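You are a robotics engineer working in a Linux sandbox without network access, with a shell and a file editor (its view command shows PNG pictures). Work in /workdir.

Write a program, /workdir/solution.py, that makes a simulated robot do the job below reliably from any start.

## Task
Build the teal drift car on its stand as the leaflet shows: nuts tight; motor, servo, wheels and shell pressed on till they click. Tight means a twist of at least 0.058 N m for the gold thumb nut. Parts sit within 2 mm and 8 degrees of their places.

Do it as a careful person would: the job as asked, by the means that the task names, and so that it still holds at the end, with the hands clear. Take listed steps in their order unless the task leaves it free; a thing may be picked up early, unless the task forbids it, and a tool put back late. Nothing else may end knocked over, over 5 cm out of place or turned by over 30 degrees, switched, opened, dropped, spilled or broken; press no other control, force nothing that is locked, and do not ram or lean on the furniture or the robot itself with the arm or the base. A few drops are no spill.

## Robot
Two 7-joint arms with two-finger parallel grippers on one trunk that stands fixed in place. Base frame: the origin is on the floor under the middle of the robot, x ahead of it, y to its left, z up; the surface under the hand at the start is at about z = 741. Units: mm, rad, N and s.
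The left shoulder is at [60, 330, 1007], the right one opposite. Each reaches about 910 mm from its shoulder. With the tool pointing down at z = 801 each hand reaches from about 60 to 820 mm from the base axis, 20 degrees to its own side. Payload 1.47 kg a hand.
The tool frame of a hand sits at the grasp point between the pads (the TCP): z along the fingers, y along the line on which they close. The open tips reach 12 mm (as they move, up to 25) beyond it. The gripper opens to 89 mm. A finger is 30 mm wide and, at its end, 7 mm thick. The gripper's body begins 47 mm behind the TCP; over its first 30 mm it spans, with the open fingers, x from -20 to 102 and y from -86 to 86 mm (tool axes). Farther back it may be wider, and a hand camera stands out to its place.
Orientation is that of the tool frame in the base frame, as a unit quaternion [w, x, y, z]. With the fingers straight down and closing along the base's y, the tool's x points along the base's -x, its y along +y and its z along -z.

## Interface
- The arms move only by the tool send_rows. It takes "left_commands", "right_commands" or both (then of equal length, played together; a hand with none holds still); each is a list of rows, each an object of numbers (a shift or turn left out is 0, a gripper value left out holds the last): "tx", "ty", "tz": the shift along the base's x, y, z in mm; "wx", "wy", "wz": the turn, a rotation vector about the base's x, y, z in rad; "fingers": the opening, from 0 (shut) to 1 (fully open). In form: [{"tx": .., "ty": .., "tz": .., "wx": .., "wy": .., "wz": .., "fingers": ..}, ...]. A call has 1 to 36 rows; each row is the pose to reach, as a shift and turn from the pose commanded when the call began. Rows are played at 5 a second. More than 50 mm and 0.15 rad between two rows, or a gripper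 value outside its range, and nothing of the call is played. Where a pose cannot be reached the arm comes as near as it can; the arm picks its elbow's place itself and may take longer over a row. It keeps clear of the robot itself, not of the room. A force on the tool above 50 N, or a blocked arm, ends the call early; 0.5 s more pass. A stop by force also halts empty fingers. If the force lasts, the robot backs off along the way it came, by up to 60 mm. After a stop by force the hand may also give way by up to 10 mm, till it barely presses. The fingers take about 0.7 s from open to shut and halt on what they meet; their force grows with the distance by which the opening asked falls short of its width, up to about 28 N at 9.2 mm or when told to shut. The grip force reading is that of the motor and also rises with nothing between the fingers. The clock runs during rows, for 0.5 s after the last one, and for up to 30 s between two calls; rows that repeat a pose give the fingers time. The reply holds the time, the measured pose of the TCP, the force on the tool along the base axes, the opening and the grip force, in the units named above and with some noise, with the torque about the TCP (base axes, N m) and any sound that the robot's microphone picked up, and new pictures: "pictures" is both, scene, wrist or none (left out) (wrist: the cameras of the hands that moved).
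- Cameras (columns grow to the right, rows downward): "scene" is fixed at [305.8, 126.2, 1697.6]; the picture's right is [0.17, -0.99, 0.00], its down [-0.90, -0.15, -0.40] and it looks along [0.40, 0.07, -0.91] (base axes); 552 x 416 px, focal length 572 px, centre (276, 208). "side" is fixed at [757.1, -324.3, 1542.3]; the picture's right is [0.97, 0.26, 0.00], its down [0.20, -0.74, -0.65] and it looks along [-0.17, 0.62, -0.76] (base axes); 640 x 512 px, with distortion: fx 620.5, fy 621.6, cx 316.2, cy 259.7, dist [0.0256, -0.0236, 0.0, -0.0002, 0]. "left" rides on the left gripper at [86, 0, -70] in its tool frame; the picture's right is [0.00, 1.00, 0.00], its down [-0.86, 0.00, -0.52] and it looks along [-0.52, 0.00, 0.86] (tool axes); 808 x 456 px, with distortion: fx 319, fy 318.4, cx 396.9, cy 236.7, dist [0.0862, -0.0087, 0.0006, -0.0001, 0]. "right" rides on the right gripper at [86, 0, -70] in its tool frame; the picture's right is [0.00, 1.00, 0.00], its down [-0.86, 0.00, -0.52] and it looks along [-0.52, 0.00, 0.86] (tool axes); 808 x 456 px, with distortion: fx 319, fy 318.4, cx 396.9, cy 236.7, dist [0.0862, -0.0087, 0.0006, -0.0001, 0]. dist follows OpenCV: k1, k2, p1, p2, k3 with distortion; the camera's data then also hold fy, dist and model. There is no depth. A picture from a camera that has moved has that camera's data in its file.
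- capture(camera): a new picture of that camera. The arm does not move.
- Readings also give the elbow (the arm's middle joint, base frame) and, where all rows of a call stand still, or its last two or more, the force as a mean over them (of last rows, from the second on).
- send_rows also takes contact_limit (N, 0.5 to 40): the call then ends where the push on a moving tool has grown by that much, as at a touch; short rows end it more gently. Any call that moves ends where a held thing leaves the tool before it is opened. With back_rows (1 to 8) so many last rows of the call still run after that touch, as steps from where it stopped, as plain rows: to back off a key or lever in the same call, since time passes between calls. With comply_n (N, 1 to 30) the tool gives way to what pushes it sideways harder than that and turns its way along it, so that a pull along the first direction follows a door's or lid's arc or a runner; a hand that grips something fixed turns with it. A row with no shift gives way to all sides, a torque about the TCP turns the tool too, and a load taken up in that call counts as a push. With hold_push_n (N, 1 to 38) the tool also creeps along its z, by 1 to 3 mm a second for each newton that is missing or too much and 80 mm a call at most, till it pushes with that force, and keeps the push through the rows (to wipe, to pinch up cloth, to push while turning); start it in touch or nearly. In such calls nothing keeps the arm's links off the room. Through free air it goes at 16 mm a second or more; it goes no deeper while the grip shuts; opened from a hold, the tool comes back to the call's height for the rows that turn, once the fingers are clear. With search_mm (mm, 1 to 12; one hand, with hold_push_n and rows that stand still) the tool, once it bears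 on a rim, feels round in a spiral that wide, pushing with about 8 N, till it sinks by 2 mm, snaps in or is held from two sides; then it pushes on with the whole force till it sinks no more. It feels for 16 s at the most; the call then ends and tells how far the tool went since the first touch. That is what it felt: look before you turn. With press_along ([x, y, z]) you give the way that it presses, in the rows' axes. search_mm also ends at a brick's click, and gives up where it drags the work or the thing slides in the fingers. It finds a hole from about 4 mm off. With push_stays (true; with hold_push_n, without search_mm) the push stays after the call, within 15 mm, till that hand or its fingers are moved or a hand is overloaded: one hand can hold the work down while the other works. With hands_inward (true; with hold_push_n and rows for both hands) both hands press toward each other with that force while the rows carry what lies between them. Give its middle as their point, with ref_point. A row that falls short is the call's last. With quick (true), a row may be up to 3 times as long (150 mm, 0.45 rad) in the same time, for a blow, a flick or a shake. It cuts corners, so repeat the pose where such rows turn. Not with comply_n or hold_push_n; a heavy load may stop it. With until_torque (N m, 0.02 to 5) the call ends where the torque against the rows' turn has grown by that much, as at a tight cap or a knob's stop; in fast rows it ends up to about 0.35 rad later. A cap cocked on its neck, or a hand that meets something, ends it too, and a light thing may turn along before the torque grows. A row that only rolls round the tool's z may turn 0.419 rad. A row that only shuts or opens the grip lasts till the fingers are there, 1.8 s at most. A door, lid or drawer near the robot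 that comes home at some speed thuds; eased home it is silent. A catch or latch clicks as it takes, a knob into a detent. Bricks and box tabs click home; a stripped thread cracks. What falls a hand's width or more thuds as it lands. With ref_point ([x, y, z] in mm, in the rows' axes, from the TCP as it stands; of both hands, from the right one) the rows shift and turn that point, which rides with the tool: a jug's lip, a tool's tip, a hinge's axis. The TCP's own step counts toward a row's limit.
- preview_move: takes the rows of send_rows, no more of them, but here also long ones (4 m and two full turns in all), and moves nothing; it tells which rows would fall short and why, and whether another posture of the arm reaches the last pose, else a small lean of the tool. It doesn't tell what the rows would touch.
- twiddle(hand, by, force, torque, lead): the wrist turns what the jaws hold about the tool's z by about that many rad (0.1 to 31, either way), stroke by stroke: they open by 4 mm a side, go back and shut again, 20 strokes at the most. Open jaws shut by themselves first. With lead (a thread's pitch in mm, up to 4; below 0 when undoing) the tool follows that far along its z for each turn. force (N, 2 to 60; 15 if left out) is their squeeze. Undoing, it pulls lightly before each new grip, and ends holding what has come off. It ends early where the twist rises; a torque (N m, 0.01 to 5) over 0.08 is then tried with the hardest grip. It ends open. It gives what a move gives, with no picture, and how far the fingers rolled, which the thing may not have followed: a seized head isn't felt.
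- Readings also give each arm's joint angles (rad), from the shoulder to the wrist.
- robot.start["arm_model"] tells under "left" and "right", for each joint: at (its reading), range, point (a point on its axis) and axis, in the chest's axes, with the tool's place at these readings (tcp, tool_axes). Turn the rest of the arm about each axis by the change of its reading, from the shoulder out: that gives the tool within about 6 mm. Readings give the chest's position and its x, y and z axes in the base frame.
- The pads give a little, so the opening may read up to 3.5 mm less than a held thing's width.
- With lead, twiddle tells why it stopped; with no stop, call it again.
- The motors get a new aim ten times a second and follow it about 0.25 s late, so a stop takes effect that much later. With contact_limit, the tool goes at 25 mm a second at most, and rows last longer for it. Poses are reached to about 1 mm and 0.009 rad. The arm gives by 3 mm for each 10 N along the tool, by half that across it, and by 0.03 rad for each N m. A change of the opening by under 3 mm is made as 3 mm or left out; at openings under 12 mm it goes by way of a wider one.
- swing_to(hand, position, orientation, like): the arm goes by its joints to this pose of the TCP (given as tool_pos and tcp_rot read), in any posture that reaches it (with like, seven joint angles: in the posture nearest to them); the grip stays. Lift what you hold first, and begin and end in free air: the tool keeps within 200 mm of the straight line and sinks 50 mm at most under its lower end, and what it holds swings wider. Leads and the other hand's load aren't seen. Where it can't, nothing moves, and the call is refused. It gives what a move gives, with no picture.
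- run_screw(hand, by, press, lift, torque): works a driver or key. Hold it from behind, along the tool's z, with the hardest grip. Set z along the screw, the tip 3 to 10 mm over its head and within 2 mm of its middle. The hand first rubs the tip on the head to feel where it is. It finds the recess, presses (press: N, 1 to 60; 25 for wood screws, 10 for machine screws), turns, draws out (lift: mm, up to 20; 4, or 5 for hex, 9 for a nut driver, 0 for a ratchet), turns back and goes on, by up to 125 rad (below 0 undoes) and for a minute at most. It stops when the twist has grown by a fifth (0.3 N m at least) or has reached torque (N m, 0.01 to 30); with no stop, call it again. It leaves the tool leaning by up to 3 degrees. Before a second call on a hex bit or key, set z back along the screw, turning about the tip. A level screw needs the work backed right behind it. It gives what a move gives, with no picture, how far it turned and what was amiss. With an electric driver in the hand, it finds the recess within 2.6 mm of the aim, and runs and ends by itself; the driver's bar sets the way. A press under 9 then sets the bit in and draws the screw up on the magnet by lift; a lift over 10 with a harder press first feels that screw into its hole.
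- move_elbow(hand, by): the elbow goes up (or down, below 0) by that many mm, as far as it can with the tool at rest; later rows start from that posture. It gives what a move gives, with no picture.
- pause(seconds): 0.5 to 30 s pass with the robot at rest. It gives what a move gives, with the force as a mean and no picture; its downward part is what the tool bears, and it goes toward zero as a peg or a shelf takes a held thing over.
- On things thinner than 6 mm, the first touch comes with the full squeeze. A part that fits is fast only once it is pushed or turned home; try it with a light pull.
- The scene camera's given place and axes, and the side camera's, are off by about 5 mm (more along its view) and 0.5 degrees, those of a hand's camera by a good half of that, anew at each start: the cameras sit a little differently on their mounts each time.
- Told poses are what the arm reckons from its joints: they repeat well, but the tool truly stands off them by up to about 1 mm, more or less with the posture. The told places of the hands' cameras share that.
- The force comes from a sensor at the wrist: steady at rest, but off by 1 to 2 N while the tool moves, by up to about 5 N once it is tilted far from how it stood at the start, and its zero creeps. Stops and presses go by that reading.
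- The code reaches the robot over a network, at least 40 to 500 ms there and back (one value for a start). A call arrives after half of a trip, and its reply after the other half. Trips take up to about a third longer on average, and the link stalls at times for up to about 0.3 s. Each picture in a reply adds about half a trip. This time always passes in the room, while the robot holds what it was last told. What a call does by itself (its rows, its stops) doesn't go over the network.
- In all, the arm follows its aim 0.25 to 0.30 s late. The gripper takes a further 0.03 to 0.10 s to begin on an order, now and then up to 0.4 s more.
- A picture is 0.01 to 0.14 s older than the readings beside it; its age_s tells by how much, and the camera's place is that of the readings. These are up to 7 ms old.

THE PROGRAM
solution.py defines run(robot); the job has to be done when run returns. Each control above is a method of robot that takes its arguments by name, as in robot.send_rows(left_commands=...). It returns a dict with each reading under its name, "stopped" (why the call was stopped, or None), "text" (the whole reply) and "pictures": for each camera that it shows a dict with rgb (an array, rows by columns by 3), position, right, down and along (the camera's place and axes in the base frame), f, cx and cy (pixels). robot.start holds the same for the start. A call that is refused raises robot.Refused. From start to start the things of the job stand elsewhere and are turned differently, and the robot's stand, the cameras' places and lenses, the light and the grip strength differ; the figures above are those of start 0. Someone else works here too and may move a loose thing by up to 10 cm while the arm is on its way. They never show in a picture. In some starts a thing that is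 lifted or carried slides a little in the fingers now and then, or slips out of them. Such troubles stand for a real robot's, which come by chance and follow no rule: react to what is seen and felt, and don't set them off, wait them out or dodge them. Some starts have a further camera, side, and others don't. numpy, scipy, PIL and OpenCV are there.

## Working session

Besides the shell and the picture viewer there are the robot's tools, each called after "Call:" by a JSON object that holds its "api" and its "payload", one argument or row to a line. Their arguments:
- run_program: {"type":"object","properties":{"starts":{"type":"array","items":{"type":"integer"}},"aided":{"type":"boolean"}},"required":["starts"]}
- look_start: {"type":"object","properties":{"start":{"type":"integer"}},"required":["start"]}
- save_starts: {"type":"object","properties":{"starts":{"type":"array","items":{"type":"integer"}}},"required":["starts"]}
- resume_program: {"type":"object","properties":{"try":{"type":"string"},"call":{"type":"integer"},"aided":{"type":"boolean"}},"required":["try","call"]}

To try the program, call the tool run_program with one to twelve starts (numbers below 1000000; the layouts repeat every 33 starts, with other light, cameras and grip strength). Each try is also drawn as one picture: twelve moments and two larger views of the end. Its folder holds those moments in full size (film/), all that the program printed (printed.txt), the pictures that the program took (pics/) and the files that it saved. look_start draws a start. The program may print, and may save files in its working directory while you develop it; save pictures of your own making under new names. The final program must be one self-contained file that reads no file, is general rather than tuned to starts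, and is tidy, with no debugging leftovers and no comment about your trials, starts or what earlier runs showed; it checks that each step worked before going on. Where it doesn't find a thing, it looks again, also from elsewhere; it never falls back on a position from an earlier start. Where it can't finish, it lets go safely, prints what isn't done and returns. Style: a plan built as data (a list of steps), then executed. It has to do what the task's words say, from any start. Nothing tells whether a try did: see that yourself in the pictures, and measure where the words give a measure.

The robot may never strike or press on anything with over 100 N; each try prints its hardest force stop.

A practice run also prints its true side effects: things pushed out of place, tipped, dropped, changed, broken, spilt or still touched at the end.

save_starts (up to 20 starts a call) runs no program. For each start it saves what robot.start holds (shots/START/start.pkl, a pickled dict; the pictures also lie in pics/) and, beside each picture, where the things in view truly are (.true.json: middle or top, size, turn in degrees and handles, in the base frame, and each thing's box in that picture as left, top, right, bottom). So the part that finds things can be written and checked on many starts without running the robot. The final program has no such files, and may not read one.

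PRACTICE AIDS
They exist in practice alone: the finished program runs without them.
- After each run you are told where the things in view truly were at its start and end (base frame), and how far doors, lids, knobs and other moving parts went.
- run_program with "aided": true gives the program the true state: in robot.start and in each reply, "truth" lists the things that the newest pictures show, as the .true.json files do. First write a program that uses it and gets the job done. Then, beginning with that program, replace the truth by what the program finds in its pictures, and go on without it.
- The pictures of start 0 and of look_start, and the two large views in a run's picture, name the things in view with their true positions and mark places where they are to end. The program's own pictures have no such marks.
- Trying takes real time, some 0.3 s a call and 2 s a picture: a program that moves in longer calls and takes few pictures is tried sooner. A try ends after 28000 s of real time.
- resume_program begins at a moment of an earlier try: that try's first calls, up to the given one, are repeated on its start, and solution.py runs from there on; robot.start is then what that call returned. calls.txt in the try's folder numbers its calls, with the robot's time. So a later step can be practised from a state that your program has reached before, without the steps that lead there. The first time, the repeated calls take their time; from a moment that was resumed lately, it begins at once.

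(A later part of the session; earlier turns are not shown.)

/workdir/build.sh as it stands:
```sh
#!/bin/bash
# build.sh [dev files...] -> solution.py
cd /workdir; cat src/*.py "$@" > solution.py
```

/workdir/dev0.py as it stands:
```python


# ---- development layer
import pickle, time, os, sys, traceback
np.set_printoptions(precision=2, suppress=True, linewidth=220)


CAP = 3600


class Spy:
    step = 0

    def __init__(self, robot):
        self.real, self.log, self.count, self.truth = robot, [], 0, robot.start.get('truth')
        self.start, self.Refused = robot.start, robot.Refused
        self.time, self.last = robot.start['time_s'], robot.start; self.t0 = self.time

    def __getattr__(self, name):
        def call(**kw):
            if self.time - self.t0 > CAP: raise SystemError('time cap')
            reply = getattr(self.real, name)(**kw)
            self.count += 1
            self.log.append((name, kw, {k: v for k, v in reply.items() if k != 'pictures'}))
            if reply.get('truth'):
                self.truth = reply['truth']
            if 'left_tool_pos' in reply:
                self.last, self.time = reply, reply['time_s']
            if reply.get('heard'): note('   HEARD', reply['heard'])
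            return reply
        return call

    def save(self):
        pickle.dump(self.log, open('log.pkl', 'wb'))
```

Call:
{"api": "run_program", "payload": {
  "starts": [217,250,283,316],
  "aided": true
}}

```text
start 217: the program ran to its end; ended at 421 s after 200 calls; force stops 0; side effects: none; picture: runs/043_start217/film.png
truly, at the start (base frame, mm): green speed controller middle [791.0, 111.0, 747.0], turned 20.0 degrees; yellow battery middle [784.0, 198.0, 747.0], turned 103.0 degrees; pink foam bumper middle [717.0, 393.0, 747.0], turned -135.0 degrees; red top deck middle [728.0, -16.0, 754.0], turned -77.0 degrees; orange kit motor middle [544.0, 370.0, 750.0], turned -161.0 degrees; blue steering servo middle [735.0, 142.0, 749.0], turned 6.0 degrees; gold thumb nut middle [685.0, -195.0, 748.0], turned -18.0 degrees; gold thumb nut middle [605.0, 76.0, 748.0], turned -16.0 degrees; white-spoked kit wheel middle [612.0, 266.0, 758.0], turned -32.0 degrees; white-spoked kit wheel middle [650.0, 243.0, 758.0], turned -32.0 degrees; white-spoked kit wheel middle [599.0, -14.0, 758.0], turned 176.0 degrees; white-spoked kit wheel middle [643.0, -17.0, 758.0], turned 176.0 degrees; teal body shell middle [671.0, -123.0, 764.0], turned -97.0 degrees; green start lamp middle [540.0, -340.0, 755.0], turned -81.0 degrees; red start lamp middle [608.0, -310.0, 755.0], turned -84.0 degrees; wheel rack middle [620.0, -15.0, 746.0], turned -94.0 degrees
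truly, at the end (base frame, mm): green speed controller middle [791.0, 111.0, 747.0], turned 20.0 degrees; yellow battery middle [784.0, 198.0, 747.0], turned 103.0 degrees; pink foam bumper middle [717.0, 393.0, 747.0], turned -135.0 degrees; red top deck middle [728.0, -16.0, 754.0], turned -77.0 degrees; orange kit motor middle [718.0, 123.0, 807.0], turned -89.0 degrees; blue steering servo middle [624.0, 125.0, 806.0], turned -90.0 degrees; gold thumb nut middle [685.0, -195.0, 748.0], turned -18.0 degrees; gold thumb nut middle [605.0, 76.0, 748.0], turned -16.0 degrees; white-spoked kit wheel middle [612.0, 266.0, 758.0], turned -32.0 degrees; white-spoked kit wheel middle [650.0, 243.0, 758.0], turned -32.0 degrees; white-spoked kit wheel middle [599.0, -14.0, 758.0], turned 176.0 degrees; white-spoked kit wheel middle [643.0, -17.0, 758.0], turned 176.0 degrees; teal body shell middle [671.0, -123.0, 764.0], turned -97.0 degrees; wheel rack middle [630.0, 255.0, 746.0], turned -122.0 degrees; blue gantry beam middle [552.0, -575.0, 755.0], turned -90.0 degrees; kit chassis middle [656.0, 125.0, 810.0], turned -90.0 degrees
press the motor in True
press the servo in: the servo cannot be taken where it lies
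press the servo in: the servo cannot be taken where it lies
press the servo in True

start 250: the program ran to its end; ended at 209 s after 120 calls; force stops 0; side effects: none; picture: runs/043_start250/film.png
truly, at the start (base frame, mm): green speed controller middle [791.0, 112.0, 747.0], turned 20.0 degrees; yellow battery middle [784.0, 198.0, 747.0], turned 104.0 degrees; pink foam bumper middle [717.0, 393.0, 747.0], turned -135.0 degrees; red top deck middle [728.0, -15.0, 754.0], turned -77.0 degrees; orange kit motor middle [544.0, 370.0, 750.0], turned -161.0 degrees; blue steering servo middle [735.0, 142.0, 749.0], turned 6.0 degrees; gold thumb nut middle [685.0, -194.0, 748.0], turned -18.0 degrees; gold thumb nut middle [605.0, 76.0, 748.0], turned -16.0 degrees; white-spoked kit wheel middle [612.0, 266.0, 758.0], turned -32.0 degrees; white-spoked kit wheel middle [649.0, 243.0, 758.0], turned -32.0 degrees; white-spoked kit wheel middle [599.0, -14.0, 758.0], turned 176.0 degrees; white-spoked kit wheel middle [643.0, -16.0, 758.0], turned 176.0 degrees; teal body shell middle [671.0, -123.0, 764.0], turned -97.0 degrees; kit chassis middle [655.0, 125.0, 810.0], turned -90.0 degrees; green start lamp middle [540.0, -340.0, 755.0], turned -81.0 degrees; red start lamp middle [608.0, -310.0, 755.0], turned -84.0 degrees
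truly, at the end (base frame, mm): green speed controller middle [791.0, 112.0, 747.0], turned 20.0 degrees; yellow battery middle [784.0, 198.0, 747.0], turned 104.0 degrees; pink foam bumper middle [717.0, 393.0, 747.0], turned -135.0 degrees; red top deck middle [728.0, -15.0, 754.0], turned -77.0 degrees; orange kit motor middle [718.0, 123.0, 807.0], turned -90.0 degrees; blue steering servo middle [624.0, 125.0, 806.0], turned -90.0 degrees; gold thumb nut middle [685.0, -194.0, 748.0], turned -18.0 degrees; gold thumb nut middle [605.0, 76.0, 748.0], turned -16.0 degrees; white-spoked kit wheel middle [612.0, 266.0, 758.0], turned -32.0 degrees; white-spoked kit wheel middle [649.0, 243.0, 758.0], turned -32.0 degrees; white-spoked kit wheel middle [599.0, -14.0, 758.0], turned 176.0 degrees; white-spoked kit wheel middle [643.0, -16.0, 758.0], turned 176.0 degrees; teal body shell middle [671.0, -123.0, 764.0], turned -97.0 degrees; wheel rack middle [630.0, 255.0, 746.0], turned -122.0 degrees; blue gantry beam middle [552.0, -575.0, 755.0], turned -90.0 degrees; kit chassis middle [656.0, 125.0, 810.0], turned -90.0 degrees
press the motor in True
press the servo in: the servo cannot be taken where it lies
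press the servo in True

start 283: the program ran to its end; ended at 210 s after 120 calls; force stops 0; side effects: none; picture: runs/043_start283/film.png
truly, at the start (base frame, mm): green speed controller middle [791.0, 112.0, 747.0], turned 20.0 degrees; yellow battery middle [784.0, 198.0, 747.0], turned 104.0 degrees; pink foam bumper middle [717.0, 393.0, 747.0], turned -135.0 degrees; red top deck middle [728.0, -15.0, 754.0], turned -77.0 degrees; orange kit motor middle [544.0, 370.0, 750.0], turned -161.0 degrees; blue steering servo middle [735.0, 142.0, 749.0], turned 6.0 degrees; gold thumb nut middle [685.0, -194.0, 748.0], turned -18.0 degrees; gold thumb nut middle [605.0, 76.0, 748.0], turned -16.0 degrees; white-spoked kit wheel middle [612.0, 266.0, 758.0], turned -32.0 degrees; white-spoked kit wheel middle [649.0, 243.0, 758.0], turned -32.0 degrees; white-spoked kit wheel middle [599.0, -14.0, 758.0], turned 176.0 degrees; white-spoked kit wheel middle [643.0, -16.0, 758.0], turned 176.0 degrees; teal body shell middle [671.0, -123.0, 764.0], turned -97.0 degrees; green start lamp middle [540.0, -340.0, 755.0], turned -81.0 degrees; red start lamp middle [608.0, -310.0, 755.0], turned -84.0 degrees; wheel rack middle [620.0, -15.0, 746.0], turned -94.0 degrees
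truly, at the end (base frame, mm): green speed controller middle [791.0, 112.0, 747.0], turned 20.0 degrees; yellow battery middle [784.0, 198.0, 747.0], turned 104.0 degrees; pink foam bumper middle [717.0, 393.0, 747.0], turned -135.0 degrees; red top deck middle [728.0, -15.0, 754.0], turned -77.0 degrees; orange kit motor middle [718.0, 123.0, 807.0], turned -90.0 degrees; blue steering servo middle [623.0, 125.0, 806.0], turned -90.0 degrees; gold thumb nut middle [685.0, -194.0, 748.0], turned -18.0 degrees; gold thumb nut middle [605.0, 76.0, 748.0], turned -16.0 degrees; white-spoked kit wheel middle [612.0, 266.0, 758.0], turned -32.0 degrees; white-spoked kit wheel middle [649.0, 243.0, 758.0], turned -32.0 degrees; white-spoked kit wheel middle [599.0, -14.0, 758.0], turned 176.0 degrees; white-spoked kit wheel middle [643.0, -16.0, 758.0], turned 176.0 degrees; teal body shell middle [671.0, -123.0, 764.0], turned -97.0 degrees; wheel rack middle [630.0, 255.0, 746.0], turned -122.0 degrees; blue gantry beam middle [552.0, -575.0, 755.0], turned -90.0 degrees; kit chassis middle [655.0, 125.0, 810.0], turned -90.0 degrees
press the motor in True
press the servo in: the servo cannot be taken where it lies
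press the servo in True

start 316: the program ran to its end; ended at 284 s after 165 calls; force stops 0; side effects: none; picture: runs/043_start316/film.png
truly, at the start (base frame, mm): green speed controller middle [791.0, 111.0, 747.0], turned 20.0 degrees; yellow battery middle [784.0, 198.0, 747.0], turned 103.0 degrees; pink foam bumper middle [717.0, 393.0, 747.0], turned -135.0 degrees; red top deck middle [728.0, -16.0, 754.0], turned -77.0 degrees; orange kit motor middle [544.0, 370.0, 750.0], turned -161.0 degrees; blue steering servo middle [735.0, 142.0, 749.0], turned 6.0 degrees; gold thumb nut middle [685.0, -195.0, 748.0], turned -18.0 degrees; gold thumb nut middle [605.0, 76.0, 748.0], turned -16.0 degrees; white-spoked kit wheel middle [612.0, 266.0, 758.0], turned -32.0 degrees; white-spoked kit wheel middle [650.0, 243.0, 758.0], turned -32.0 degrees; white-spoked kit wheel middle [599.0, -14.0, 758.0], turned 176.0 degrees; white-spoked kit wheel middle [643.0, -17.0, 758.0], turned 176.0 degrees; teal body shell middle [671.0, -123.0, 764.0], turned -97.0 degrees; kit chassis middle [656.0, 125.0, 810.0], turned -90.0 degrees; wheel rack middle [630.0, 255.0, 746.0], turned -122.0 degrees
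truly, at the end (base frame, mm): green speed controller middle [791.0, 111.0, 747.0], turned 20.0 degrees; yellow battery middle [784.0, 198.0, 747.0], turned 103.0 degrees; pink foam bumper middle [717.0, 393.0, 747.0], turned -135.0 degrees; red top deck middle [728.0, -16.0, 754.0], turned -77.0 degrees; orange kit motor middle [718.0, 123.0, 807.0], turned -90.0 degrees; blue steering servo middle [624.0, 125.0, 806.0], turned -90.0 degrees; gold thumb nut middle [685.0, -195.0, 748.0], turned -18.0 degrees; gold thumb nut middle [605.0, 76.0, 748.0], turned -16.0 degrees; white-spoked kit wheel middle [612.0, 266.0, 758.0], turned -32.0 degrees; white-spoked kit wheel middle [650.0, 243.0, 758.0], turned -32.0 degrees; white-spoked kit wheel middle [599.0, -14.0, 758.0], turned 176.0 degrees; white-spoked kit wheel middle [643.0, -17.0, 758.0], turned 176.0 degrees; teal body shell middle [671.0, -123.0, 764.0], turned -97.0 degrees; wheel rack middle [630.0, 255.0, 746.0], turned -122.0 degrees; blue gantry beam middle [552.0, -575.0, 755.0], turned -90.0 degrees; kit chassis middle [656.0, 125.0, 810.0], turned -90.0 degrees
press the motor in True
press the servo in: the servo cannot be taken where it lies
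press the servo in True
```

```bash
cd /workdir && cp /tmp/final_042.py solution.py; for s in 217 250 316; do echo "--- $s"; sed -n '/== press the servo/,$p' runs/043_start$s/notes.txt | cut -c1-210 | grep -v -E 'push|eased|felt|  car|options|shows|afresh'; done; grep -c 'no room' runs/043*/notes.txt
```

```text
--- 217
[51 88s] == press the servo in
[51 88s]  shove left [745.23 128.7  773.53] [165.   0.  -0.] [745.23 170.7  773.53] 6.00
[57 129s]   shoved [745.13 156.72 775.19] [-0.4  0.5  0.3] stop
[58 131s] TROUBLE the servo cannot be taken where it lies
[84 180s]   examined servo [733.4  154.71 748.93] [734.53 148.74 747.12] [-89.94  -2.87   2.87] 0.71
[84 180s] stock servo(734,156,747 TIPPED) MISSING []
[84 180s]  shove left [749.14 140.57 770.57] [165.   0.   0.] [749.14 182.57 770.57] 4.93
[90 224s]   shoved [749.39 160.85 770.87] [0.2 0.  0.1] stop
[91 226s] TROUBLE the servo cannot be taken where it lies
[118 274s]   examined servo [731.94 171.56 749.05] [732.17 165.96 747.18] [-89.89  -3.76   3.76] 0.75
[118 274s] stock servo(732,173,747 TIPPED) MISSING []
[118 274s]  relocating to [518.38 192.23 744.26] [-26.4    7.07 -29.44] 9.56 None
[118 274s]  take servo left at [731.57 173.07 747.18] cost 1.9 axis 0 off 10 depth 3.0 tilt 0 open +12
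[122 290s]   hover [ 0.02 -0.    0.01  0.08  0.17 -0.01]
[124 293s]   near [ 0.28  0.01 -0.37  0.   -0.1  -0.  ] 0.91
[125 296s]   down [-0.04 -0.21  0.17  0.13  0.54  0.22] [-0.2 -0.6 -0.1] None
[135 308s]   held [-0.15  0.1   0.18] [-0.01  0.43  0.06] 0.71 22.90
[137 314s]   laid [-0.84  0.21  0.22 -0.1   0.28 -0.18] [0.3 0.  0.9] stop
[164 359s]   examined servo [518.25 190.96 748.96] [518.   190.93 741.52] [ -0.01  -0.   -30.52] 0.74
[164 359s] stock servo(518,191,749) MISSING []
[164 359s]  take servo left at [518.   190.93 748.66] cost 2.4 axis 0 off 9 depth 1.0 tilt 0 open +12
[167 369s]   hover [ 0.05 -0.04 -0.03 -0.03 -0.    0.4 ]
[169 372s]   near [ 0.    0.15 -0.01 -0.    0.    0.23] 0.90
[170 374s]   down [ 0.08  0.48 -0.43  0.11 -0.13  0.17] [0.  0.1 0. ] None
[177 384s]   held [-0.13  0.17 -0.29] [ 0.05 -0.18 -0.06] 0.70 22.90
[179 386s]   held [-0.06  0.17 -0.22] [ 0.01 -0.05  0.04] 0.62 22.90
[186 397s]   inspect [ 0.58 -0.05  0.49] 0.21 1.30 0.67 0.58
[191 405s]   touch [-0.07  0.08  1.57] [ 0.2 -0.2  0.6] stop
[195 411s]    HEARD snap
[200 421s] END cpu 123.25 wall 450.10 MB 317
--- 250
[51 75s] == press the servo in
[51 75s]  shove left [744.55 127.72 772.14] [165.   0.  -0.] [744.55 169.72 772.14] 5.93
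[57 115s]   shoved [745.09 169.61 772.25] [ 0.  -0.2  0.2] None
[58 117s] TROUBLE the servo cannot be taken where it lies
[84 159s]   examined servo [732.11 182.84 747.63] [732.05 182.51 740.56] [-0.03  0.01  8.11] 0.71
[84 159s] stock servo(732,183,748) MISSING []
[84 159s]  take servo left at [732.05 182.51 747.7 ] cost 2.4 axis 0 off 9 depth 1.0 tilt 0 open +12
[88 168s]   hover [ 0.03  0.07 -0.04 -0.02  0.01  0.7 ]
[90 170s]   near [ 0.01  0.36 -0.01 -0.   -0.   -0.76] 0.82
[91 172s]   down [ 0.13 -0.18 -0.05 -0.19  0.2  -0.2 ] [-0.1  0.1  0.1] None
[98 181s]   held [-0.11  0.28  0.05] [ 0.07  0.03 -0.04] 0.71 22.90
[100 183s]   held [-0.03  0.32  0.02] [0.01 0.02 0.09] 0.60 22.90
[107 191s]   inspect [0.63 0.   0.47] 0.26 1.40 0.60 0.59
[112 197s]   touch [ 0.16 -0.93  2.48] [ 0.  -0.1  0.8] stop
[115 201s]    HEARD snap
[120 209s] END cpu 66.23 wall 269.80 MB 313
--- 316
[50 73s] == press the servo in
[50 73s]  shove left [745.76 127.88 773.9 ] [165.   0.   0.] [745.76 169.88 773.9 ] 5.83
[56 114s]   shoved [746.89 156.12 777.32] [ 0.2 -0.1  0. ] stop
[57 116s] TROUBLE the servo cannot be taken where it lies
[84 158s]   examined servo [731.79 168.71 749.31] [733.29 162.9  747.83] [-89.72  -7.63   7.68] 0.78
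[84 158s] stock servo(732,170,748 TIPPED) MISSING []
[84 158s]  relocating to [520.   191.5  744.53] [-27.02   0.     0.  ] 10.05 None
[84 158s]  take servo left at [732.08 169.93 747.83] cost 5.2 axis 0 off 10 depth 0.0 tilt 50 open +12
[89 176s]   hover [-0.05 -0.18  0.15  0.03  0.76  0.08]
[91 178s]   near [ 0.26  0.    0.51 -0.   -1.29  0.  ] 0.77
[92 180s]   down [ 0.11 -0.44  0.12 -0.34 -0.3  -0.03] [-0.2 -0.1 -0.2] None
[101 192s]   held [-0.03  0.13 -0.01] [-0.04  0.11  0.09] 0.67 22.90
[103 196s]   laid [ 0.32 -0.37 -0.68 -0.48 -0.04 -0.01] [-0.2 -0.3  0.4] stop
[130 234s]   examined servo [519.93 191.77 748.83] [520.33 191.12 741.75] [-0.    0.02 -0.17] 0.82
[130 234s] stock servo(520,191,749) MISSING []
[130 234s]  take servo left at [520.33 191.12 748.89] cost 2.4 axis 0 off 9 depth 1.0 tilt 0 open +12
[133 243s]   hover [-0.11 -0.07 -0.06  0.03  0.03  0.07]
[135 246s]   near [ 0.44 -0.49  0.03 -0.    0.    0.77] 0.98
[136 247s]   down [ 0.24  0.42  0.16  0.08 -0.45  0.26] [ 0.  -0.2  0.2] None
[143 255s]   held [-0.04  0.27 -0.48] [ 0.05 -0.15 -0.04] 0.76 22.90
[145 257s]   held [-0.06  0.26 -0.35] [-0.01 -0.1   0.09] 0.66 22.90
[152 265s]   inspect [0.99 0.3  1.57] 0.32 1.10 0.86 0.65
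[157 272s]   touch [ 0.71 -0.09  0.97] [-0.2  0.2  1.1] stop
[160 276s]    HEARD snap
[165 284s] END cpu 81.97 wall 335.59 MB 311
runs/043_start217/notes.txt:0
runs/043_start250/notes.txt:0
runs/043_start283/notes.txt:0
runs/043_start316/notes.txt:0
```

```bash
cd /workdir && ./build.sh dev0.py dev1.py dev2.py; python -c "import solution"
```

```text
(no output)
```

Call:
{"api": "run_program", "payload": {
  "starts": [224,225,226,227,228,229,230,231]
}}

```text
start 224: the program ran to its end; ended at 1061 s after 524 calls; force stops 0; side effects: none; picture: runs/044_start224/film.png
truly, at the start (base frame, mm): green speed controller middle [708.0, 386.0, 747.0], turned 158.0 degrees; yellow battery middle [618.0, 358.0, 747.0], turned -44.0 degrees; pink foam bumper middle [536.0, 422.0, 747.0], turned 171.0 degrees; red top deck middle [793.0, 25.0, 754.0], turned -89.0 degrees; orange kit motor middle [723.0, -65.0, 750.0], turned 50.0 degrees; blue steering servo middle [562.0, 280.0, 749.0], turned -96.0 degrees; gold thumb nut middle [790.0, -98.0, 748.0], turned 66.0 degrees; gold thumb nut middle [442.0, 156.0, 746.0], turned 166.0 degrees; white-spoked kit wheel middle [644.0, 219.0, 758.0], turned -27.0 degrees; white-spoked kit wheel middle [683.0, 199.0, 758.0], turned -27.0 degrees; white-spoked kit wheel middle [572.0, 49.0, 758.0], turned 150.0 degrees; white-spoked kit wheel middle [610.0, 27.0, 758.0], turned 150.0 degrees; teal body shell middle [665.0, -139.0, 764.0], turned -92.0 degrees; kit chassis middle [656.0, 125.0, 810.0], turned -90.0 degrees; wheel rack middle [663.0, 210.0, 746.0], turned -117.0 degrees; wheel rack middle [591.0, 38.0, 746.0], turned -120.0 degrees
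truly, at the end (base frame, mm): green speed controller middle [669.0, 124.0, 804.0], turned -90.0 degrees; yellow battery middle [650.0, 124.0, 804.0], turned 90.0 degrees; pink foam bumper middle [588.0, 124.0, 804.0], turned 90.0 degrees; red top deck middle [660.0, 125.0, 812.0], turned -90.0 degrees; orange kit motor middle [718.0, 123.0, 807.0], turned -90.0 degrees; blue steering servo middle [624.0, 125.0, 806.0], turned -89.0 degrees; gold thumb nut middle [683.0, 125.0, 819.0], turned 48.0 degrees; gold thumb nut middle [637.0, 125.0, 819.0], turned -29.0 degrees; white-spoked kit wheel middle [701.0, 151.0, 806.0], turned -180.0 degrees; white-spoked kit wheel middle [610.0, 151.0, 806.0], turned 0.0 degrees; white-spoked kit wheel middle [701.0, 99.0, 806.0], turned 0.0 degrees; white-spoked kit wheel middle [610.0, 98.0, 806.0], turned -180.0 degrees; teal body shell middle [654.0, 125.0, 823.0], turned -90.0 degrees; kit chassis middle [656.0, 125.0, 810.0], turned -90.0 degrees; wheel rack middle [665.0, 209.0, 746.0], turned -117.0 degrees; green start lamp middle [540.0, -340.0, 755.0], turned -81.0 degrees

start 225: the program ran to its end; ended at 1168 s after 520 calls; force stops 0; side effects: none; picture: runs/044_start225/film.png
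truly, at the start (base frame, mm): green speed controller middle [778.0, 347.0, 747.0], turned 107.0 degrees; yellow battery middle [687.0, 270.0, 747.0], turned -21.0 degrees; pink foam bumper middle [738.0, 183.0, 747.0], turned -18.0 degrees; red top deck middle [759.0, 24.0, 754.0], turned -86.0 degrees; orange kit motor middle [445.0, 184.0, 748.0], turned -139.0 degrees; blue steering servo middle [798.0, 276.0, 749.0], turned 133.0 degrees; gold thumb nut middle [515.0, 147.0, 748.0], turned -10.0 degrees; gold thumb nut middle [672.0, 212.0, 748.0], turned -63.0 degrees; white-spoked kit wheel middle [550.0, 215.0, 758.0], turned -13.0 degrees; white-spoked kit wheel middle [593.0, 205.0, 758.0], turned -13.0 degrees; white-spoked kit wheel middle [603.0, 16.0, 758.0], turned 149.0 degrees; white-spoked kit wheel middle [641.0, -6.0, 758.0], turned 149.0 degrees; teal body shell middle [684.0, -113.0, 764.0], turned -67.0 degrees; wheel rack middle [622.0, 5.0, 746.0], turned -121.0 degrees; wheel rack middle [571.0, 210.0, 746.0], turned -103.0 degrees; green start lamp middle [540.0, -340.0, 755.0], turned -81.0 degrees
truly, at the end (base frame, mm): green speed controller middle [669.0, 124.0, 804.0], turned 89.0 degrees; yellow battery middle [650.0, 125.0, 804.0], turned 89.0 degrees; pink foam bumper middle [588.0, 125.0, 804.0], turned -90.0 degrees; red top deck middle [660.0, 124.0, 812.0], turned -90.0 degrees; orange kit motor middle [718.0, 122.0, 807.0], turned -90.0 degrees; blue steering servo middle [624.0, 125.0, 806.0], turned -90.0 degrees; gold thumb nut middle [683.0, 125.0, 819.0], turned 106.0 degrees; gold thumb nut middle [637.0, 125.0, 819.0], turned 7.0 degrees; white-spoked kit wheel middle [610.0, 151.0, 806.0], turned 0.0 degrees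; white-spoked kit wheel middle [701.0, 151.0, 806.0], turned 180.0 degrees; white-spoked kit wheel middle [701.0, 98.0, 806.0], turned 180.0 degrees; white-spoked kit wheel middle [610.0, 98.0, 806.0], turned 180.0 degrees; teal body shell middle [654.0, 125.0, 823.0], turned -90.0 degrees; wheel rack middle [572.0, 210.0, 746.0], turned -103.0 degrees; blue gantry beam middle [552.0, -575.0, 755.0], turned -90.0 degrees; kit chassis middle [656.0, 125.0, 810.0], turned -90.0 degrees

start 226: the program ran to its end; ended at 1837 s after 1111 calls; force stops 0; side effects: none; picture: runs/044_start226/film.png
truly, at the start (base frame, mm): green speed controller middle [652.0, 41.0, 747.0], turned 118.0 degrees; yellow battery middle [665.0, 357.0, 747.0], turned 35.0 degrees; pink foam bumper middle [728.0, 306.0, 747.0], turned 82.0 degrees; red top deck middle [771.0, 66.0, 754.0], turned -95.0 degrees; orange kit motor middle [677.0, 438.0, 750.0], turned 116.0 degrees; blue steering servo middle [765.0, 204.0, 749.0], turned 120.0 degrees; gold thumb nut middle [797.0, -30.0, 748.0], turned 63.0 degrees; gold thumb nut middle [800.0, 14.0, 748.0], turned 55.0 degrees; white-spoked kit wheel middle [586.0, 304.0, 758.0], turned -7.0 degrees; white-spoked kit wheel middle [630.0, 298.0, 758.0], turned -7.0 degrees; white-spoked kit wheel middle [541.0, 60.0, 758.0], turned 180.0 degrees; white-spoked kit wheel middle [585.0, 60.0, 758.0], turned 180.0 degrees; teal body shell middle [604.0, -65.0, 764.0], turned -69.0 degrees; kit chassis middle [655.0, 125.0, 810.0], turned -90.0 degrees; wheel rack middle [607.0, 301.0, 746.0], turned -97.0 degrees; wheel rack middle [563.0, 60.0, 746.0], turned -90.0 degrees
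truly, at the end (base frame, mm): green speed controller middle [654.0, 81.0, 754.0], turned -110.0 degrees; yellow battery middle [637.0, 88.0, 755.0], turned -110.0 degrees; pink foam bumper middle [579.0, 108.0, 758.0], turned 70.0 degrees; red top deck middle [647.0, 83.0, 762.0], turned -110.0 degrees; orange kit motor middle [700.0, 62.0, 754.0], turned -110.0 degrees; blue steering servo middle [612.0, 96.0, 758.0], turned -110.0 degrees; gold thumb nut middle [797.0, -30.0, 748.0], turned 63.0 degrees; gold thumb nut middle [625.0, 90.0, 770.0], turned 146.0 degrees; white-spoked kit wheel middle [586.0, 304.0, 758.0], turned -7.0 degrees; white-spoked kit wheel middle [630.0, 298.0, 758.0], turned -7.0 degrees; white-spoked kit wheel middle [543.0, 60.0, 758.0], turned -180.0 degrees; white-spoked kit wheel middle [587.0, 60.0, 758.0], turned 179.0 degrees; teal body shell middle [604.0, -65.0, 764.0], turned -69.0 degrees; wheel rack middle [607.0, 301.0, 746.0], turned -97.0 degrees; blue gantry beam middle [552.0, -575.0, 755.0], turned -90.0 degrees; wheel rack middle [565.0, 60.0, 746.0], turned -90.0 degrees
press the motor in: the motor cannot be taken where it lies
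tighten the front nut: stopped in row 1 (left hand): the arm was blocked (hand on something outside)
tighten the front nut: the nut does not come tight
tighten the front nut: the nut does not come tight
tighten the front nut: the nut does not come tight
tighten the front nut: the nut does not come tight
tighten the front nut: the nut does not come tight
tighten the front nut: the nut does not come tight
tighten the front nut: the nut does not come tight
not done: tighten the front nut
not done: tighten the rear nut
not done: press the front right wheel on
not done: press the rear right wheel on
not done: press the front left wheel on
not done: press the rear left wheel on
not done: press the shell on

start 227: the program ran to its end; ended at 1430 s after 603 calls; force stops 0; side effects: none; picture: runs/044_start227/film.png
truly, at the start (base frame, mm): green speed controller middle [543.0, 319.0, 747.0], turned -160.0 degrees; yellow battery middle [492.0, 260.0, 747.0], turned -16.0 degrees; pink foam bumper middle [764.0, 173.0, 747.0], turned 118.0 degrees; red top deck middle [743.0, 8.0, 754.0], turned -94.0 degrees; orange kit motor middle [750.0, 374.0, 750.0], turned -95.0 degrees; blue steering servo middle [816.0, 159.0, 749.0], turned -143.0 degrees; gold thumb nut middle [563.0, 152.0, 748.0], turned -36.0 degrees; gold thumb nut middle [733.0, -79.0, 748.0], turned 137.0 degrees; white-spoked kit wheel middle [606.0, 218.0, 758.0], turned 34.0 degrees; white-spoked kit wheel middle [643.0, 242.0, 758.0], turned 34.0 degrees; white-spoked kit wheel middle [627.0, 9.0, 758.0], turned -151.0 degrees; white-spoked kit wheel middle [665.0, 31.0, 758.0], turned -151.0 degrees; teal body shell middle [783.0, -163.0, 764.0], turned 72.0 degrees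; kit chassis middle [655.0, 125.0, 810.0], turned -90.0 degrees; wheel rack middle [624.0, 230.0, 746.0], turned -56.0 degrees; wheel rack middle [645.0, 20.0, 746.0], turned -61.0 degrees
truly, at the end (base frame, mm): green speed controller middle [668.0, 125.0, 804.0], turned 90.0 degrees; yellow battery middle [650.0, 125.0, 804.0], turned 90.0 degrees; pink foam bumper middle [588.0, 125.0, 804.0], turned 90.0 degrees; red top deck middle [659.0, 125.0, 812.0], turned -91.0 degrees; orange kit motor middle [718.0, 123.0, 807.0], turned -90.0 degrees; blue steering servo middle [623.0, 125.0, 806.0], turned -90.0 degrees; gold thumb nut middle [636.0, 125.0, 819.0], turned -144.0 degrees; gold thumb nut middle [683.0, 125.0, 819.0], turned 150.0 degrees; white-spoked kit wheel middle [700.0, 99.0, 806.0], turned -180.0 degrees; white-spoked kit wheel middle [609.0, 99.0, 806.0], turned 180.0 degrees; white-spoked kit wheel middle [609.0, 151.0, 806.0], turned 0.0 degrees; white-spoked kit wheel middle [700.0, 151.0, 806.0], turned 0.0 degrees; teal body shell middle [654.0, 125.0, 823.0], turned -90.0 degrees; wheel rack middle [625.0, 231.0, 746.0], turned -56.0 degrees; kit chassis middle [655.0, 125.0, 810.0], turned -90.0 degrees; green start lamp middle [540.0, -340.0, 755.0], turned -81.0 degrees
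press the motor in: the part slipped out of the fingers

start 228: the program ran to its end; ended at 1315 s after 575 calls; force stops 0; side effects: none; picture: runs/044_start228/film.png
truly, at the start (base frame, mm): green speed controller middle [707.0, -13.0, 747.0], turned 56.0 degrees; yellow battery middle [735.0, 261.0, 747.0], turned -17.0 degrees; pink foam bumper middle [560.0, 269.0, 747.0], turned -5.0 degrees; red top deck middle [621.0, -45.0, 754.0], turned -104.0 degrees; orange kit motor middle [470.0, 222.0, 748.0], turned -120.0 degrees; blue steering servo middle [571.0, 311.0, 749.0], turned 38.0 degrees; gold thumb nut middle [537.0, 233.0, 748.0], turned -37.0 degrees; gold thumb nut middle [699.0, -83.0, 748.0], turned 179.0 degrees; white-spoked kit wheel middle [566.0, 191.0, 758.0], turned -2.0 degrees; white-spoked kit wheel middle [610.0, 190.0, 758.0], turned -2.0 degrees; white-spoked kit wheel middle [611.0, 67.0, 758.0], turned 168.0 degrees; white-spoked kit wheel middle [654.0, 57.0, 758.0], turned 168.0 degrees; teal body shell middle [459.0, 59.0, 763.0], turned -165.0 degrees; wheel rack middle [587.0, 190.0, 746.0], turned -92.0 degrees; kit chassis middle [655.0, 125.0, 810.0], turned -90.0 degrees; wheel rack middle [632.0, 62.0, 746.0], turned -102.0 degrees
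truly, at the end (base frame, mm): green speed controller middle [668.0, 126.0, 804.0], turned 90.0 degrees; yellow battery middle [650.0, 126.0, 804.0], turned 89.0 degrees; pink foam bumper middle [588.0, 126.0, 804.0], turned 90.0 degrees; red top deck middle [659.0, 125.0, 812.0], turned -91.0 degrees; orange kit motor middle [718.0, 123.0, 807.0], turned -90.0 degrees; blue steering servo middle [623.0, 125.0, 806.0], turned -89.0 degrees; gold thumb nut middle [636.0, 125.0, 819.0], turned 114.0 degrees; gold thumb nut middle [683.0, 125.0, 819.0], turned -167.0 degrees; white-spoked kit wheel middle [609.0, 99.0, 806.0], turned 0.0 degrees; white-spoked kit wheel middle [700.0, 99.0, 806.0], turned -179.0 degrees; white-spoked kit wheel middle [609.0, 152.0, 806.0], turned 0.0 degrees; white-spoked kit wheel middle [700.0, 152.0, 806.0], turned 0.0 degrees; teal body shell middle [654.0, 125.0, 823.0], turned -90.0 degrees; wheel rack middle [589.0, 190.0, 746.0], turned -92.0 degrees; kit chassis middle [655.0, 125.0, 810.0], turned -90.0 degrees; wheel rack middle [632.0, 62.0, 746.0], turned -102.0 degrees

start 229: the program ran to its end; ended at 1145 s after 521 calls; force stops 0; side effects: none; picture: runs/044_start229/film.png
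truly, at the start (base frame, mm): green speed controller middle [692.0, 276.0, 747.0], turned 3.0 degrees; yellow battery middle [720.0, 343.0, 747.0], turned -98.0 degrees; pink foam bumper middle [570.0, 125.0, 747.0], turned -45.0 degrees; red top deck middle [791.0, 66.0, 754.0], turned -108.0 degrees; orange kit motor middle [722.0, 103.0, 750.0], turned -40.0 degrees; blue steering servo middle [792.0, 159.0, 749.0], turned 34.0 degrees; gold thumb nut middle [691.0, 35.0, 748.0], turned -5.0 degrees; gold thumb nut middle [535.0, 171.0, 748.0], turned -30.0 degrees; white-spoked kit wheel middle [570.0, 312.0, 758.0], turned 23.0 degrees; white-spoked kit wheel middle [611.0, 329.0, 758.0], turned 23.0 degrees; white-spoked kit wheel middle [591.0, 56.0, 758.0], turned -177.0 degrees; white-spoked kit wheel middle [635.0, 59.0, 758.0], turned -177.0 degrees; teal body shell middle [574.0, -57.0, 764.0], turned 66.0 degrees; kit chassis middle [655.0, 175.0, 810.0], turned -90.0 degrees; wheel rack middle [590.0, 320.0, 746.0], turned -67.0 degrees; green start lamp middle [540.0, -290.0, 755.0], turned -81.0 degrees
truly, at the end (base frame, mm): green speed controller middle [668.0, 175.0, 804.0], turned -90.0 degrees; yellow battery middle [650.0, 175.0, 804.0], turned -90.0 degrees; pink foam bumper middle [588.0, 175.0, 804.0], turned 91.0 degrees; red top deck middle [660.0, 175.0, 812.0], turned -90.0 degrees; orange kit motor middle [718.0, 173.0, 807.0], turned -90.0 degrees; blue steering servo middle [624.0, 175.0, 806.0], turned -90.0 degrees; gold thumb nut middle [683.0, 175.0, 819.0], turned -132.0 degrees; gold thumb nut middle [637.0, 175.0, 819.0], turned -173.0 degrees; white-spoked kit wheel middle [701.0, 202.0, 806.0], turned -180.0 degrees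; white-spoked kit wheel middle [610.0, 201.0, 806.0], turned 1.0 degrees; white-spoked kit wheel middle [701.0, 149.0, 806.0], turned 0.0 degrees; white-spoked kit wheel middle [610.0, 149.0, 806.0], turned 179.0 degrees; teal body shell middle [654.0, 175.0, 823.0], turned -90.0 degrees; wheel rack middle [592.0, 321.0, 746.0], turned -67.0 degrees; kit chassis middle [656.0, 175.0, 810.0], turned -90.0 degrees; green start lamp middle [540.0, -290.0, 755.0], turned -81.0 degrees

start 230: the program ran to its end; ended at 1119 s after 513 calls; force stops 0; side effects: none; picture: runs/044_start230/film.png
truly, at the start (base frame, mm): green speed controller middle [587.0, 357.0, 747.0], turned 82.0 degrees; yellow battery middle [693.0, 327.0, 747.0], turned -121.0 degrees; pink foam bumper middle [742.0, 411.0, 747.0], turned 99.0 degrees; red top deck middle [703.0, 59.0, 754.0], turned -72.0 degrees; orange kit motor middle [553.0, 211.0, 750.0], turned 56.0 degrees; blue steering servo middle [643.0, 310.0, 749.0], turned 107.0 degrees; gold thumb nut middle [808.0, -3.0, 748.0], turned -153.0 degrees; gold thumb nut middle [741.0, 189.0, 748.0], turned -180.0 degrees; white-spoked kit wheel middle [642.0, 203.0, 758.0], turned -26.0 degrees; white-spoked kit wheel middle [682.0, 184.0, 758.0], turned -26.0 degrees; white-spoked kit wheel middle [571.0, 28.0, 758.0], turned -155.0 degrees; white-spoked kit wheel middle [611.0, 46.0, 758.0], turned -155.0 degrees; teal body shell middle [444.0, -20.0, 762.0], turned -49.0 degrees; green start lamp middle [540.0, -340.0, 755.0], turned -81.0 degrees; wheel rack middle [591.0, 37.0, 746.0], turned -65.0 degrees; kit chassis middle [656.0, 125.0, 810.0], turned -90.0 degrees
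truly, at the end (base frame, mm): green speed controller middle [668.0, 125.0, 804.0], turned 91.0 degrees; yellow battery middle [650.0, 125.0, 804.0], turned 90.0 degrees; pink foam bumper middle [588.0, 124.0, 804.0], turned 90.0 degrees; red top deck middle [659.0, 125.0, 812.0], turned -89.0 degrees; orange kit motor middle [718.0, 123.0, 807.0], turned -89.0 degrees; blue steering servo middle [623.0, 125.0, 806.0], turned -89.0 degrees; gold thumb nut middle [683.0, 125.0, 819.0], turned -138.0 degrees; gold thumb nut middle [636.0, 125.0, 819.0], turned 83.0 degrees; white-spoked kit wheel middle [609.0, 151.0, 806.0], turned 1.0 degrees; white-spoked kit wheel middle [700.0, 152.0, 806.0], turned 1.0 degrees; white-spoked kit wheel middle [701.0, 99.0, 806.0], turned 1.0 degrees; white-spoked kit wheel middle [610.0, 98.0, 806.0], turned -180.0 degrees; teal body shell middle [654.0, 125.0, 823.0], turned -90.0 degrees; kit chassis middle [655.0, 125.0, 810.0], turned -89.0 degrees; wheel rack middle [661.0, 194.0, 746.0], turned -116.0 degrees; wheel rack middle [592.0, 37.0, 746.0], turned -65.0 degrees

start 231: the program ran to its end; ended at 1238 s after 642 calls; force stops 0; side effects: none; picture: runs/044_start231/film.png
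truly, at the start (base frame, mm): green speed controller middle [696.0, 243.0, 747.0], turned 74.0 degrees; yellow battery middle [754.0, 169.0, 747.0], turned -38.0 degrees; pink foam bumper middle [814.0, 257.0, 747.0], turned 127.0 degrees; red top deck middle [730.0, 80.0, 754.0], turned -54.0 degrees; orange kit motor middle [661.0, 352.0, 750.0], turned -43.0 degrees; blue steering servo middle [580.0, 421.0, 749.0], turned 67.0 degrees; gold thumb nut middle [692.0, 302.0, 748.0], turned 158.0 degrees; gold thumb nut middle [501.0, -35.0, 748.0], turned 90.0 degrees; white-spoked kit wheel middle [534.0, 281.0, 758.0], turned 11.0 degrees; white-spoked kit wheel middle [577.0, 290.0, 758.0], turned 11.0 degrees; white-spoked kit wheel middle [632.0, -10.0, 758.0], turned -179.0 degrees; white-spoked kit wheel middle [676.0, -9.0, 758.0], turned -179.0 degrees; teal body shell middle [566.0, 89.0, 764.0], turned -121.0 degrees; wheel rack middle [555.0, 285.0, 746.0], turned -79.0 degrees; green start lamp middle [540.0, -290.0, 755.0], turned -81.0 degrees; kit chassis middle [655.0, 175.0, 810.0], turned -90.0 degrees
truly, at the end (base frame, mm): green speed controller middle [668.0, 176.0, 804.0], turned -90.0 degrees; yellow battery middle [650.0, 176.0, 804.0], turned 90.0 degrees; pink foam bumper middle [588.0, 176.0, 804.0], turned 90.0 degrees; red top deck middle [660.0, 175.0, 812.0], turned 90.0 degrees; orange kit motor middle [718.0, 173.0, 807.0], turned -90.0 degrees; blue steering servo middle [624.0, 175.0, 806.0], turned -90.0 degrees; gold thumb nut middle [683.0, 176.0, 819.0], turned 96.0 degrees; gold thumb nut middle [637.0, 175.0, 819.0], turned -155.0 degrees; white-spoked kit wheel middle [701.0, 202.0, 806.0], turned 180.0 degrees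; white-spoked kit wheel middle [610.0, 202.0, 806.0], turned 0.0 degrees; white-spoked kit wheel middle [610.0, 149.0, 806.0], turned 0.0 degrees; white-spoked kit wheel middle [701.0, 149.0, 806.0], turned 0.0 degrees; teal body shell middle [654.0, 176.0, 823.0], turned -90.0 degrees; wheel rack middle [556.0, 285.0, 746.0], turned -79.0 degrees; kit chassis middle [656.0, 176.0, 810.0], turned -90.0 degrees; green start lamp middle [540.0, -290.0, 755.0], turned -81.0 degrees
tighten the rear nut: the part slipped out of the fingers
```

```bash
cd /workdir && sed -n '/== tighten the front/,$p' runs/044_start226/notes.txt | cut -c1-260 | head -90
```

```text
[230 341s] == tighten the front nut
[230 341s]  take nut left at [801.54  12.11 746.61] cost 3.4 axis 0 off 9 depth 3.0 tilt 30 open +12
[234 354s]   shows 0.44
[234 354s]   options [np.float64(0.62)]
[234 354s]   afresh 0.62 0.62 0.34 0.00
[234 354s]   hover [-0.37 -2.23 -0.    0.01 -0.01 -0.26]
[236 357s]   near [-0.21 -0.07 -0.   -0.    0.    0.02] 0.57
[236 357s]   shows 0.65
[237 358s]   down [ 0.54 -0.36 -0.3   0.49 -0.37 -0.36] [-0.2 -0.1  0.3] None
[244 368s]   held [-0.01  0.41  0.66] [ 0.02 -0.04  0.04] 0.60 12.80
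[244 368s]   car [-0.15 -0.27 -0.09  0.02  0.01  1.02] 0.58
[246 369s]   held [-0.01  0.43  0.5 ] [ 0.03 -0.03  0.05] 0.59 12.80
[246 369s]   car [ 0.2  -0.39 -0.06  0.02  0.05  0.93] 0.60
[249 374s]   felt [ 0.21 -0.36  3.48] [ 0.1 -0.5  2.7] []
[253 378s]   car [-0.02 -0.09 -0.14  0.03  0.02  0.99] 0.57
[253 378s]   inspect [-0.52 -0.46 -0.36] 0.60 0.30 0.29 0.58
[256 384s]   car [-0.12  1.    0.01 -0.05 -0.04  0.96] 0.59
[256 384s]   rolls -1.40 1.40 [ 0.   0.  28.1] [127.28 127.28   0.  ]
[259 395s]   stroke [-0.49  0.22 -0.23] : 2.793 strokes: 2 []
[261 406s]   stroke [-0.69  0.02  0.17] : 2.793 strokes: 2 []
[263 416s]   stroke [ 0.21 -0.18 -0.63] : 2.793 strokes: 2 []
[265 426s]   stroke [ 0.31 -0.18 -0.03] : 2.793 strokes: 2 []
[267 436s]   stroke [ 0.01 -0.28  0.07] : 2.793 strokes: 2 []
[269 446s]   stroke [-0.49 -0.28 -0.43] : 2.793 strokes: 2 []
[271 456s]   stroke [-0.39  0.52 -0.53] : 2.793 strokes: 2 []
[273 466s]   stroke [-0.49 -0.18 -0.43] : 2.793 strokes: 2 []
[275 476s]   stroke [ 0.51 -0.28  0.07] : 2.793 strokes: 2 []
[277 486s]   stroke [-0.19 -0.28 -0.53] : 2.793 strokes: 2 []
[279 496s]   stroke [-0.39 -0.08 -0.73] : 2.793 strokes: 2 []
[281 506s]   stroke [0.01 0.22 0.27] : 2.793 strokes: 2 []
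[283 532s]   stroke [-0.59 -0.28 -1.03] : 2.566 strokes: 5 []
[284 533s] TROUBLE stopped in row 1 (left hand): the arm was blocked (hand on something outside)
[309 579s]   examined wheel [629.11 297.33 757.21] [629.54 298.08 757.84] [  5.03 120.57 121.36] 0.63
[319 596s]   examined wheel [586.28 304.3  752.88] [585.82 303.37 758.19] [-91.71   8.96  -5.95] 0.58
[331 614s]   examined wheel [541.    60.21 753.11] [540.78  60.41 758.18] [88.86  1.33 -2.26] 0.27
[331 614s]    suspect 0.40 [541.64  60.35 756.72]
[331 614s]    suspect 0.16 [586.01  60.66 754.72]
[331 614s]    suspect 0.16 [669.14 -26.79 752.72]
[331 614s]    suspect 0.13 [666.07 157.74 795.85]
[331 614s]    suspect 0.13 [596.12 101.29 801.85]
[331 614s]   examined wheel [541.64  60.35 756.72] [540.78  60.4  758.17] [88.74  3.01 -3.7 ] 0.27
[342 638s]   examined wheel [586.01  60.66 754.72] [585.61  61.27 757.36] [91.88  2.55 -2.76] 0.45
[351 653s]   examined wheel [669.14 -26.79 752.72] [667.51 -43.16 742.01] [2.07 2.09 0.68] 0.39
[363 672s]   examined wheel [666.07 157.74 795.85] [655.55 142.16 795.08] [ 50.33   1.77 -24.7 ] -0.00
[363 672s] stock wheel(629,297,757) wheel(586,303,758 TIPPED) wheel(586,61,757 TIPPED) MISSING ['rack', 'wheel']
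[377 692s]   examined wheel [585.36 303.86 756.97] [585.83 303.47 758.17] [-91.2    8.82  -6.09] 0.59
[377 692s]   examined wheel [629.26 298.7  756.98] [629.48 297.81 757.9 ] [-91.06   5.34  -7.77] 0.62
[377 692s]   examined wheel [540.5   60.59 753.74] [540.78  60.39 758.18] [88.77  2.54 -3.21] 0.27
[377 692s]    suspect 0.47 [543.25  60.09 756.72]
[377 692s]    suspect 0.25 [586.01  60.66 756.72]
[377 692s]    suspect 0.14 [668.48 -31.   751.72]
[377 692s]   examined wheel [543.25  60.09 756.72] [540.77  60.39 758.18] [88.74  3.52 -4.12] 0.27
[377 692s]   examined wheel [586.01  60.66 756.72] [585.63  61.26 757.35] [91.81  2.62 -3.  ] 0.45
[377 692s]   examined wheel [668.48 -31.   751.72] [670.23 -42.84 744.2 ] [-5.49 -6.67 -0.52] 0.37
[377 692s] stock wheel(585,304,757) wheel(629,299,757) wheel(586,61,757 TIPPED) MISSING ['rack', 'wheel']
[380 729s]   car [-0.21  0.28  0.09 -0.    0.01 -0.37] 0.16
[380 729s]   rolls -1.40 1.40 [ 0.   0.  28.1] [127.28 127.28   0.  ]
[383 735s]   stroke [ 0.   -0.1   0.48] : 0.0 strokes: 0 stopped: the jaws are shut, and hold nothing []
[385 738s]   stroke [ 0.   -0.1  -0.72] : 0.0 strokes: 0 stopped: the jaws are shut, and hold nothing []
[387 741s]   stroke [ 0.1  -0.2   0.28] : 0.0 strokes: 0 stopped: the jaws are shut, and hold nothing []
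[389 744s]   stroke [0.1  0.2  0.18] : 0.0 strokes: 0 stopped: the jaws are shut, and hold nothing []
[391 746s]   stroke [0.1  0.2  0.18] : 0.0 strokes: 0 stopped: the jaws are shut, and hold nothing []
[393 749s]   stroke [-0.1   0.1  -1.02] : 0.0 strokes: 0 stopped: the jaws are shut, and hold nothing []
[395 752s]   stroke [-0.2   0.6   0.18] : 0.0 strokes: 0 stopped: the jaws are shut, and hold nothing []
[397 755s]   stroke [ 0.1  -0.7   0.18] : 0.0 strokes: 0 stopped: the jaws are shut, and hold nothing []
[399 758s]   stroke [-0.1   0.2  -0.02] : 0.0 strokes: 0 stopped: the jaws are shut, and hold nothing []
[401 761s]   stroke [ 0.2  -0.6   0.18] : 0.0 strokes: 0 stopped: the jaws are shut, and hold nothing []
[403 764s]   stroke [-0.2   0.2   0.18] : 0.0 strokes: 0 stopped: the jaws are shut, and hold nothing []
[405 767s]   stroke [-0.1  -0.   -0.42] : 0.0 strokes: 0 stopped: the jaws are shut, and hold nothing []
[407 769s]   stroke [0.2  0.1  0.28] : 0.0 strokes: 0 stopped: the jaws are shut, and hold nothing []
[409 772s]   stroke [ 0.3   0.4  -0.52] : 0.0 strokes: 0 stopped: the jaws are shut, and hold nothing []
[411 775s]   stroke [-0.6   0.2   0.58] : 0.0 strokes: 0 stopped: the jaws are shut, and hold nothing []
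[413 778s]   stroke [ 0.4  -0.8  -0.32] : 0.0 strokes: 0 stopped: the jaws are shut, and hold nothing []
[415 781s]   stroke [ 0.1   0.4  -0.52] : 0.0 strokes: 0 stopped: the jaws are shut, and hold nothing []
[417 784s]   stroke [0.2  0.3  0.48] : 0.0 strokes: 0 stopped: the jaws are shut, and hold nothing []
[419 787s]   stroke [-0.5  -0.   -0.32] : 0.0 strokes: 0 stopped: the jaws are shut, and hold nothing []
[421 790s]   stroke [ 0.4  -0.1  -0.02] : 0.0 strokes: 0 stopped: the jaws are shut, and hold nothing []
[423 792s]   stroke [-0.4  -0.4  -0.02] : 0.0 strokes: 0 stopped: the jaws are shut, and hold nothing []
[425 795s]   stroke [ 0.2   0.1  -0.02] : 0.0 strokes: 0 stopped: the jaws are shut, and hold nothing []
[427 798s]   stroke [ 0.2   0.1  -0.02] : 0.0 strokes: 0 stopped: the jaws are shut, and hold nothing []
[429 801s]   stroke [-0.6  -0.2   0.08] : 0.0 strokes: 0 stopped: the jaws are shut, and hold nothing []
[431 804s]   stroke [ 0.4  -0.    0.08] : 0.0 strokes: 0 stopped: the jaws are shut, and hold nothing []
[432 806s] TROUBLE the nut does not come tight
[456 841s]   examined wheel [629.05 297.42 757.11] [629.49 298.08 757.93] [-88.88   2.   -10.73] 0.64
[469 860s]   examined wheel [542.96  60.52 757.32] [543.44  60.47 757.31] [88.79  0.27  1.07] 0.57
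[479 875s]   examined wheel [587.16  60.61 757.3 ] [586.97  60.51 758.21] [90.18 -2.32  0.46] 0.54
[490 893s]   examined wheel [585.91 304.01 752.79] [586.06 303.72 757.72] [-90.41  10.55  -1.91] 0.60
[490 893s] stock wheel(629,297,757) wheel(543,61,757) wheel(587,61,757) wheel(586,304,758 TIPPED) MISSING []
[494 900s]   car [-0.41  0.88  0.17 -0.01  0.02 -0.85] 0.19
[494 900s]   rolls -1.40 1.40 [ 0.   0.  28.1] [127.28 127.28   0.  ]
```

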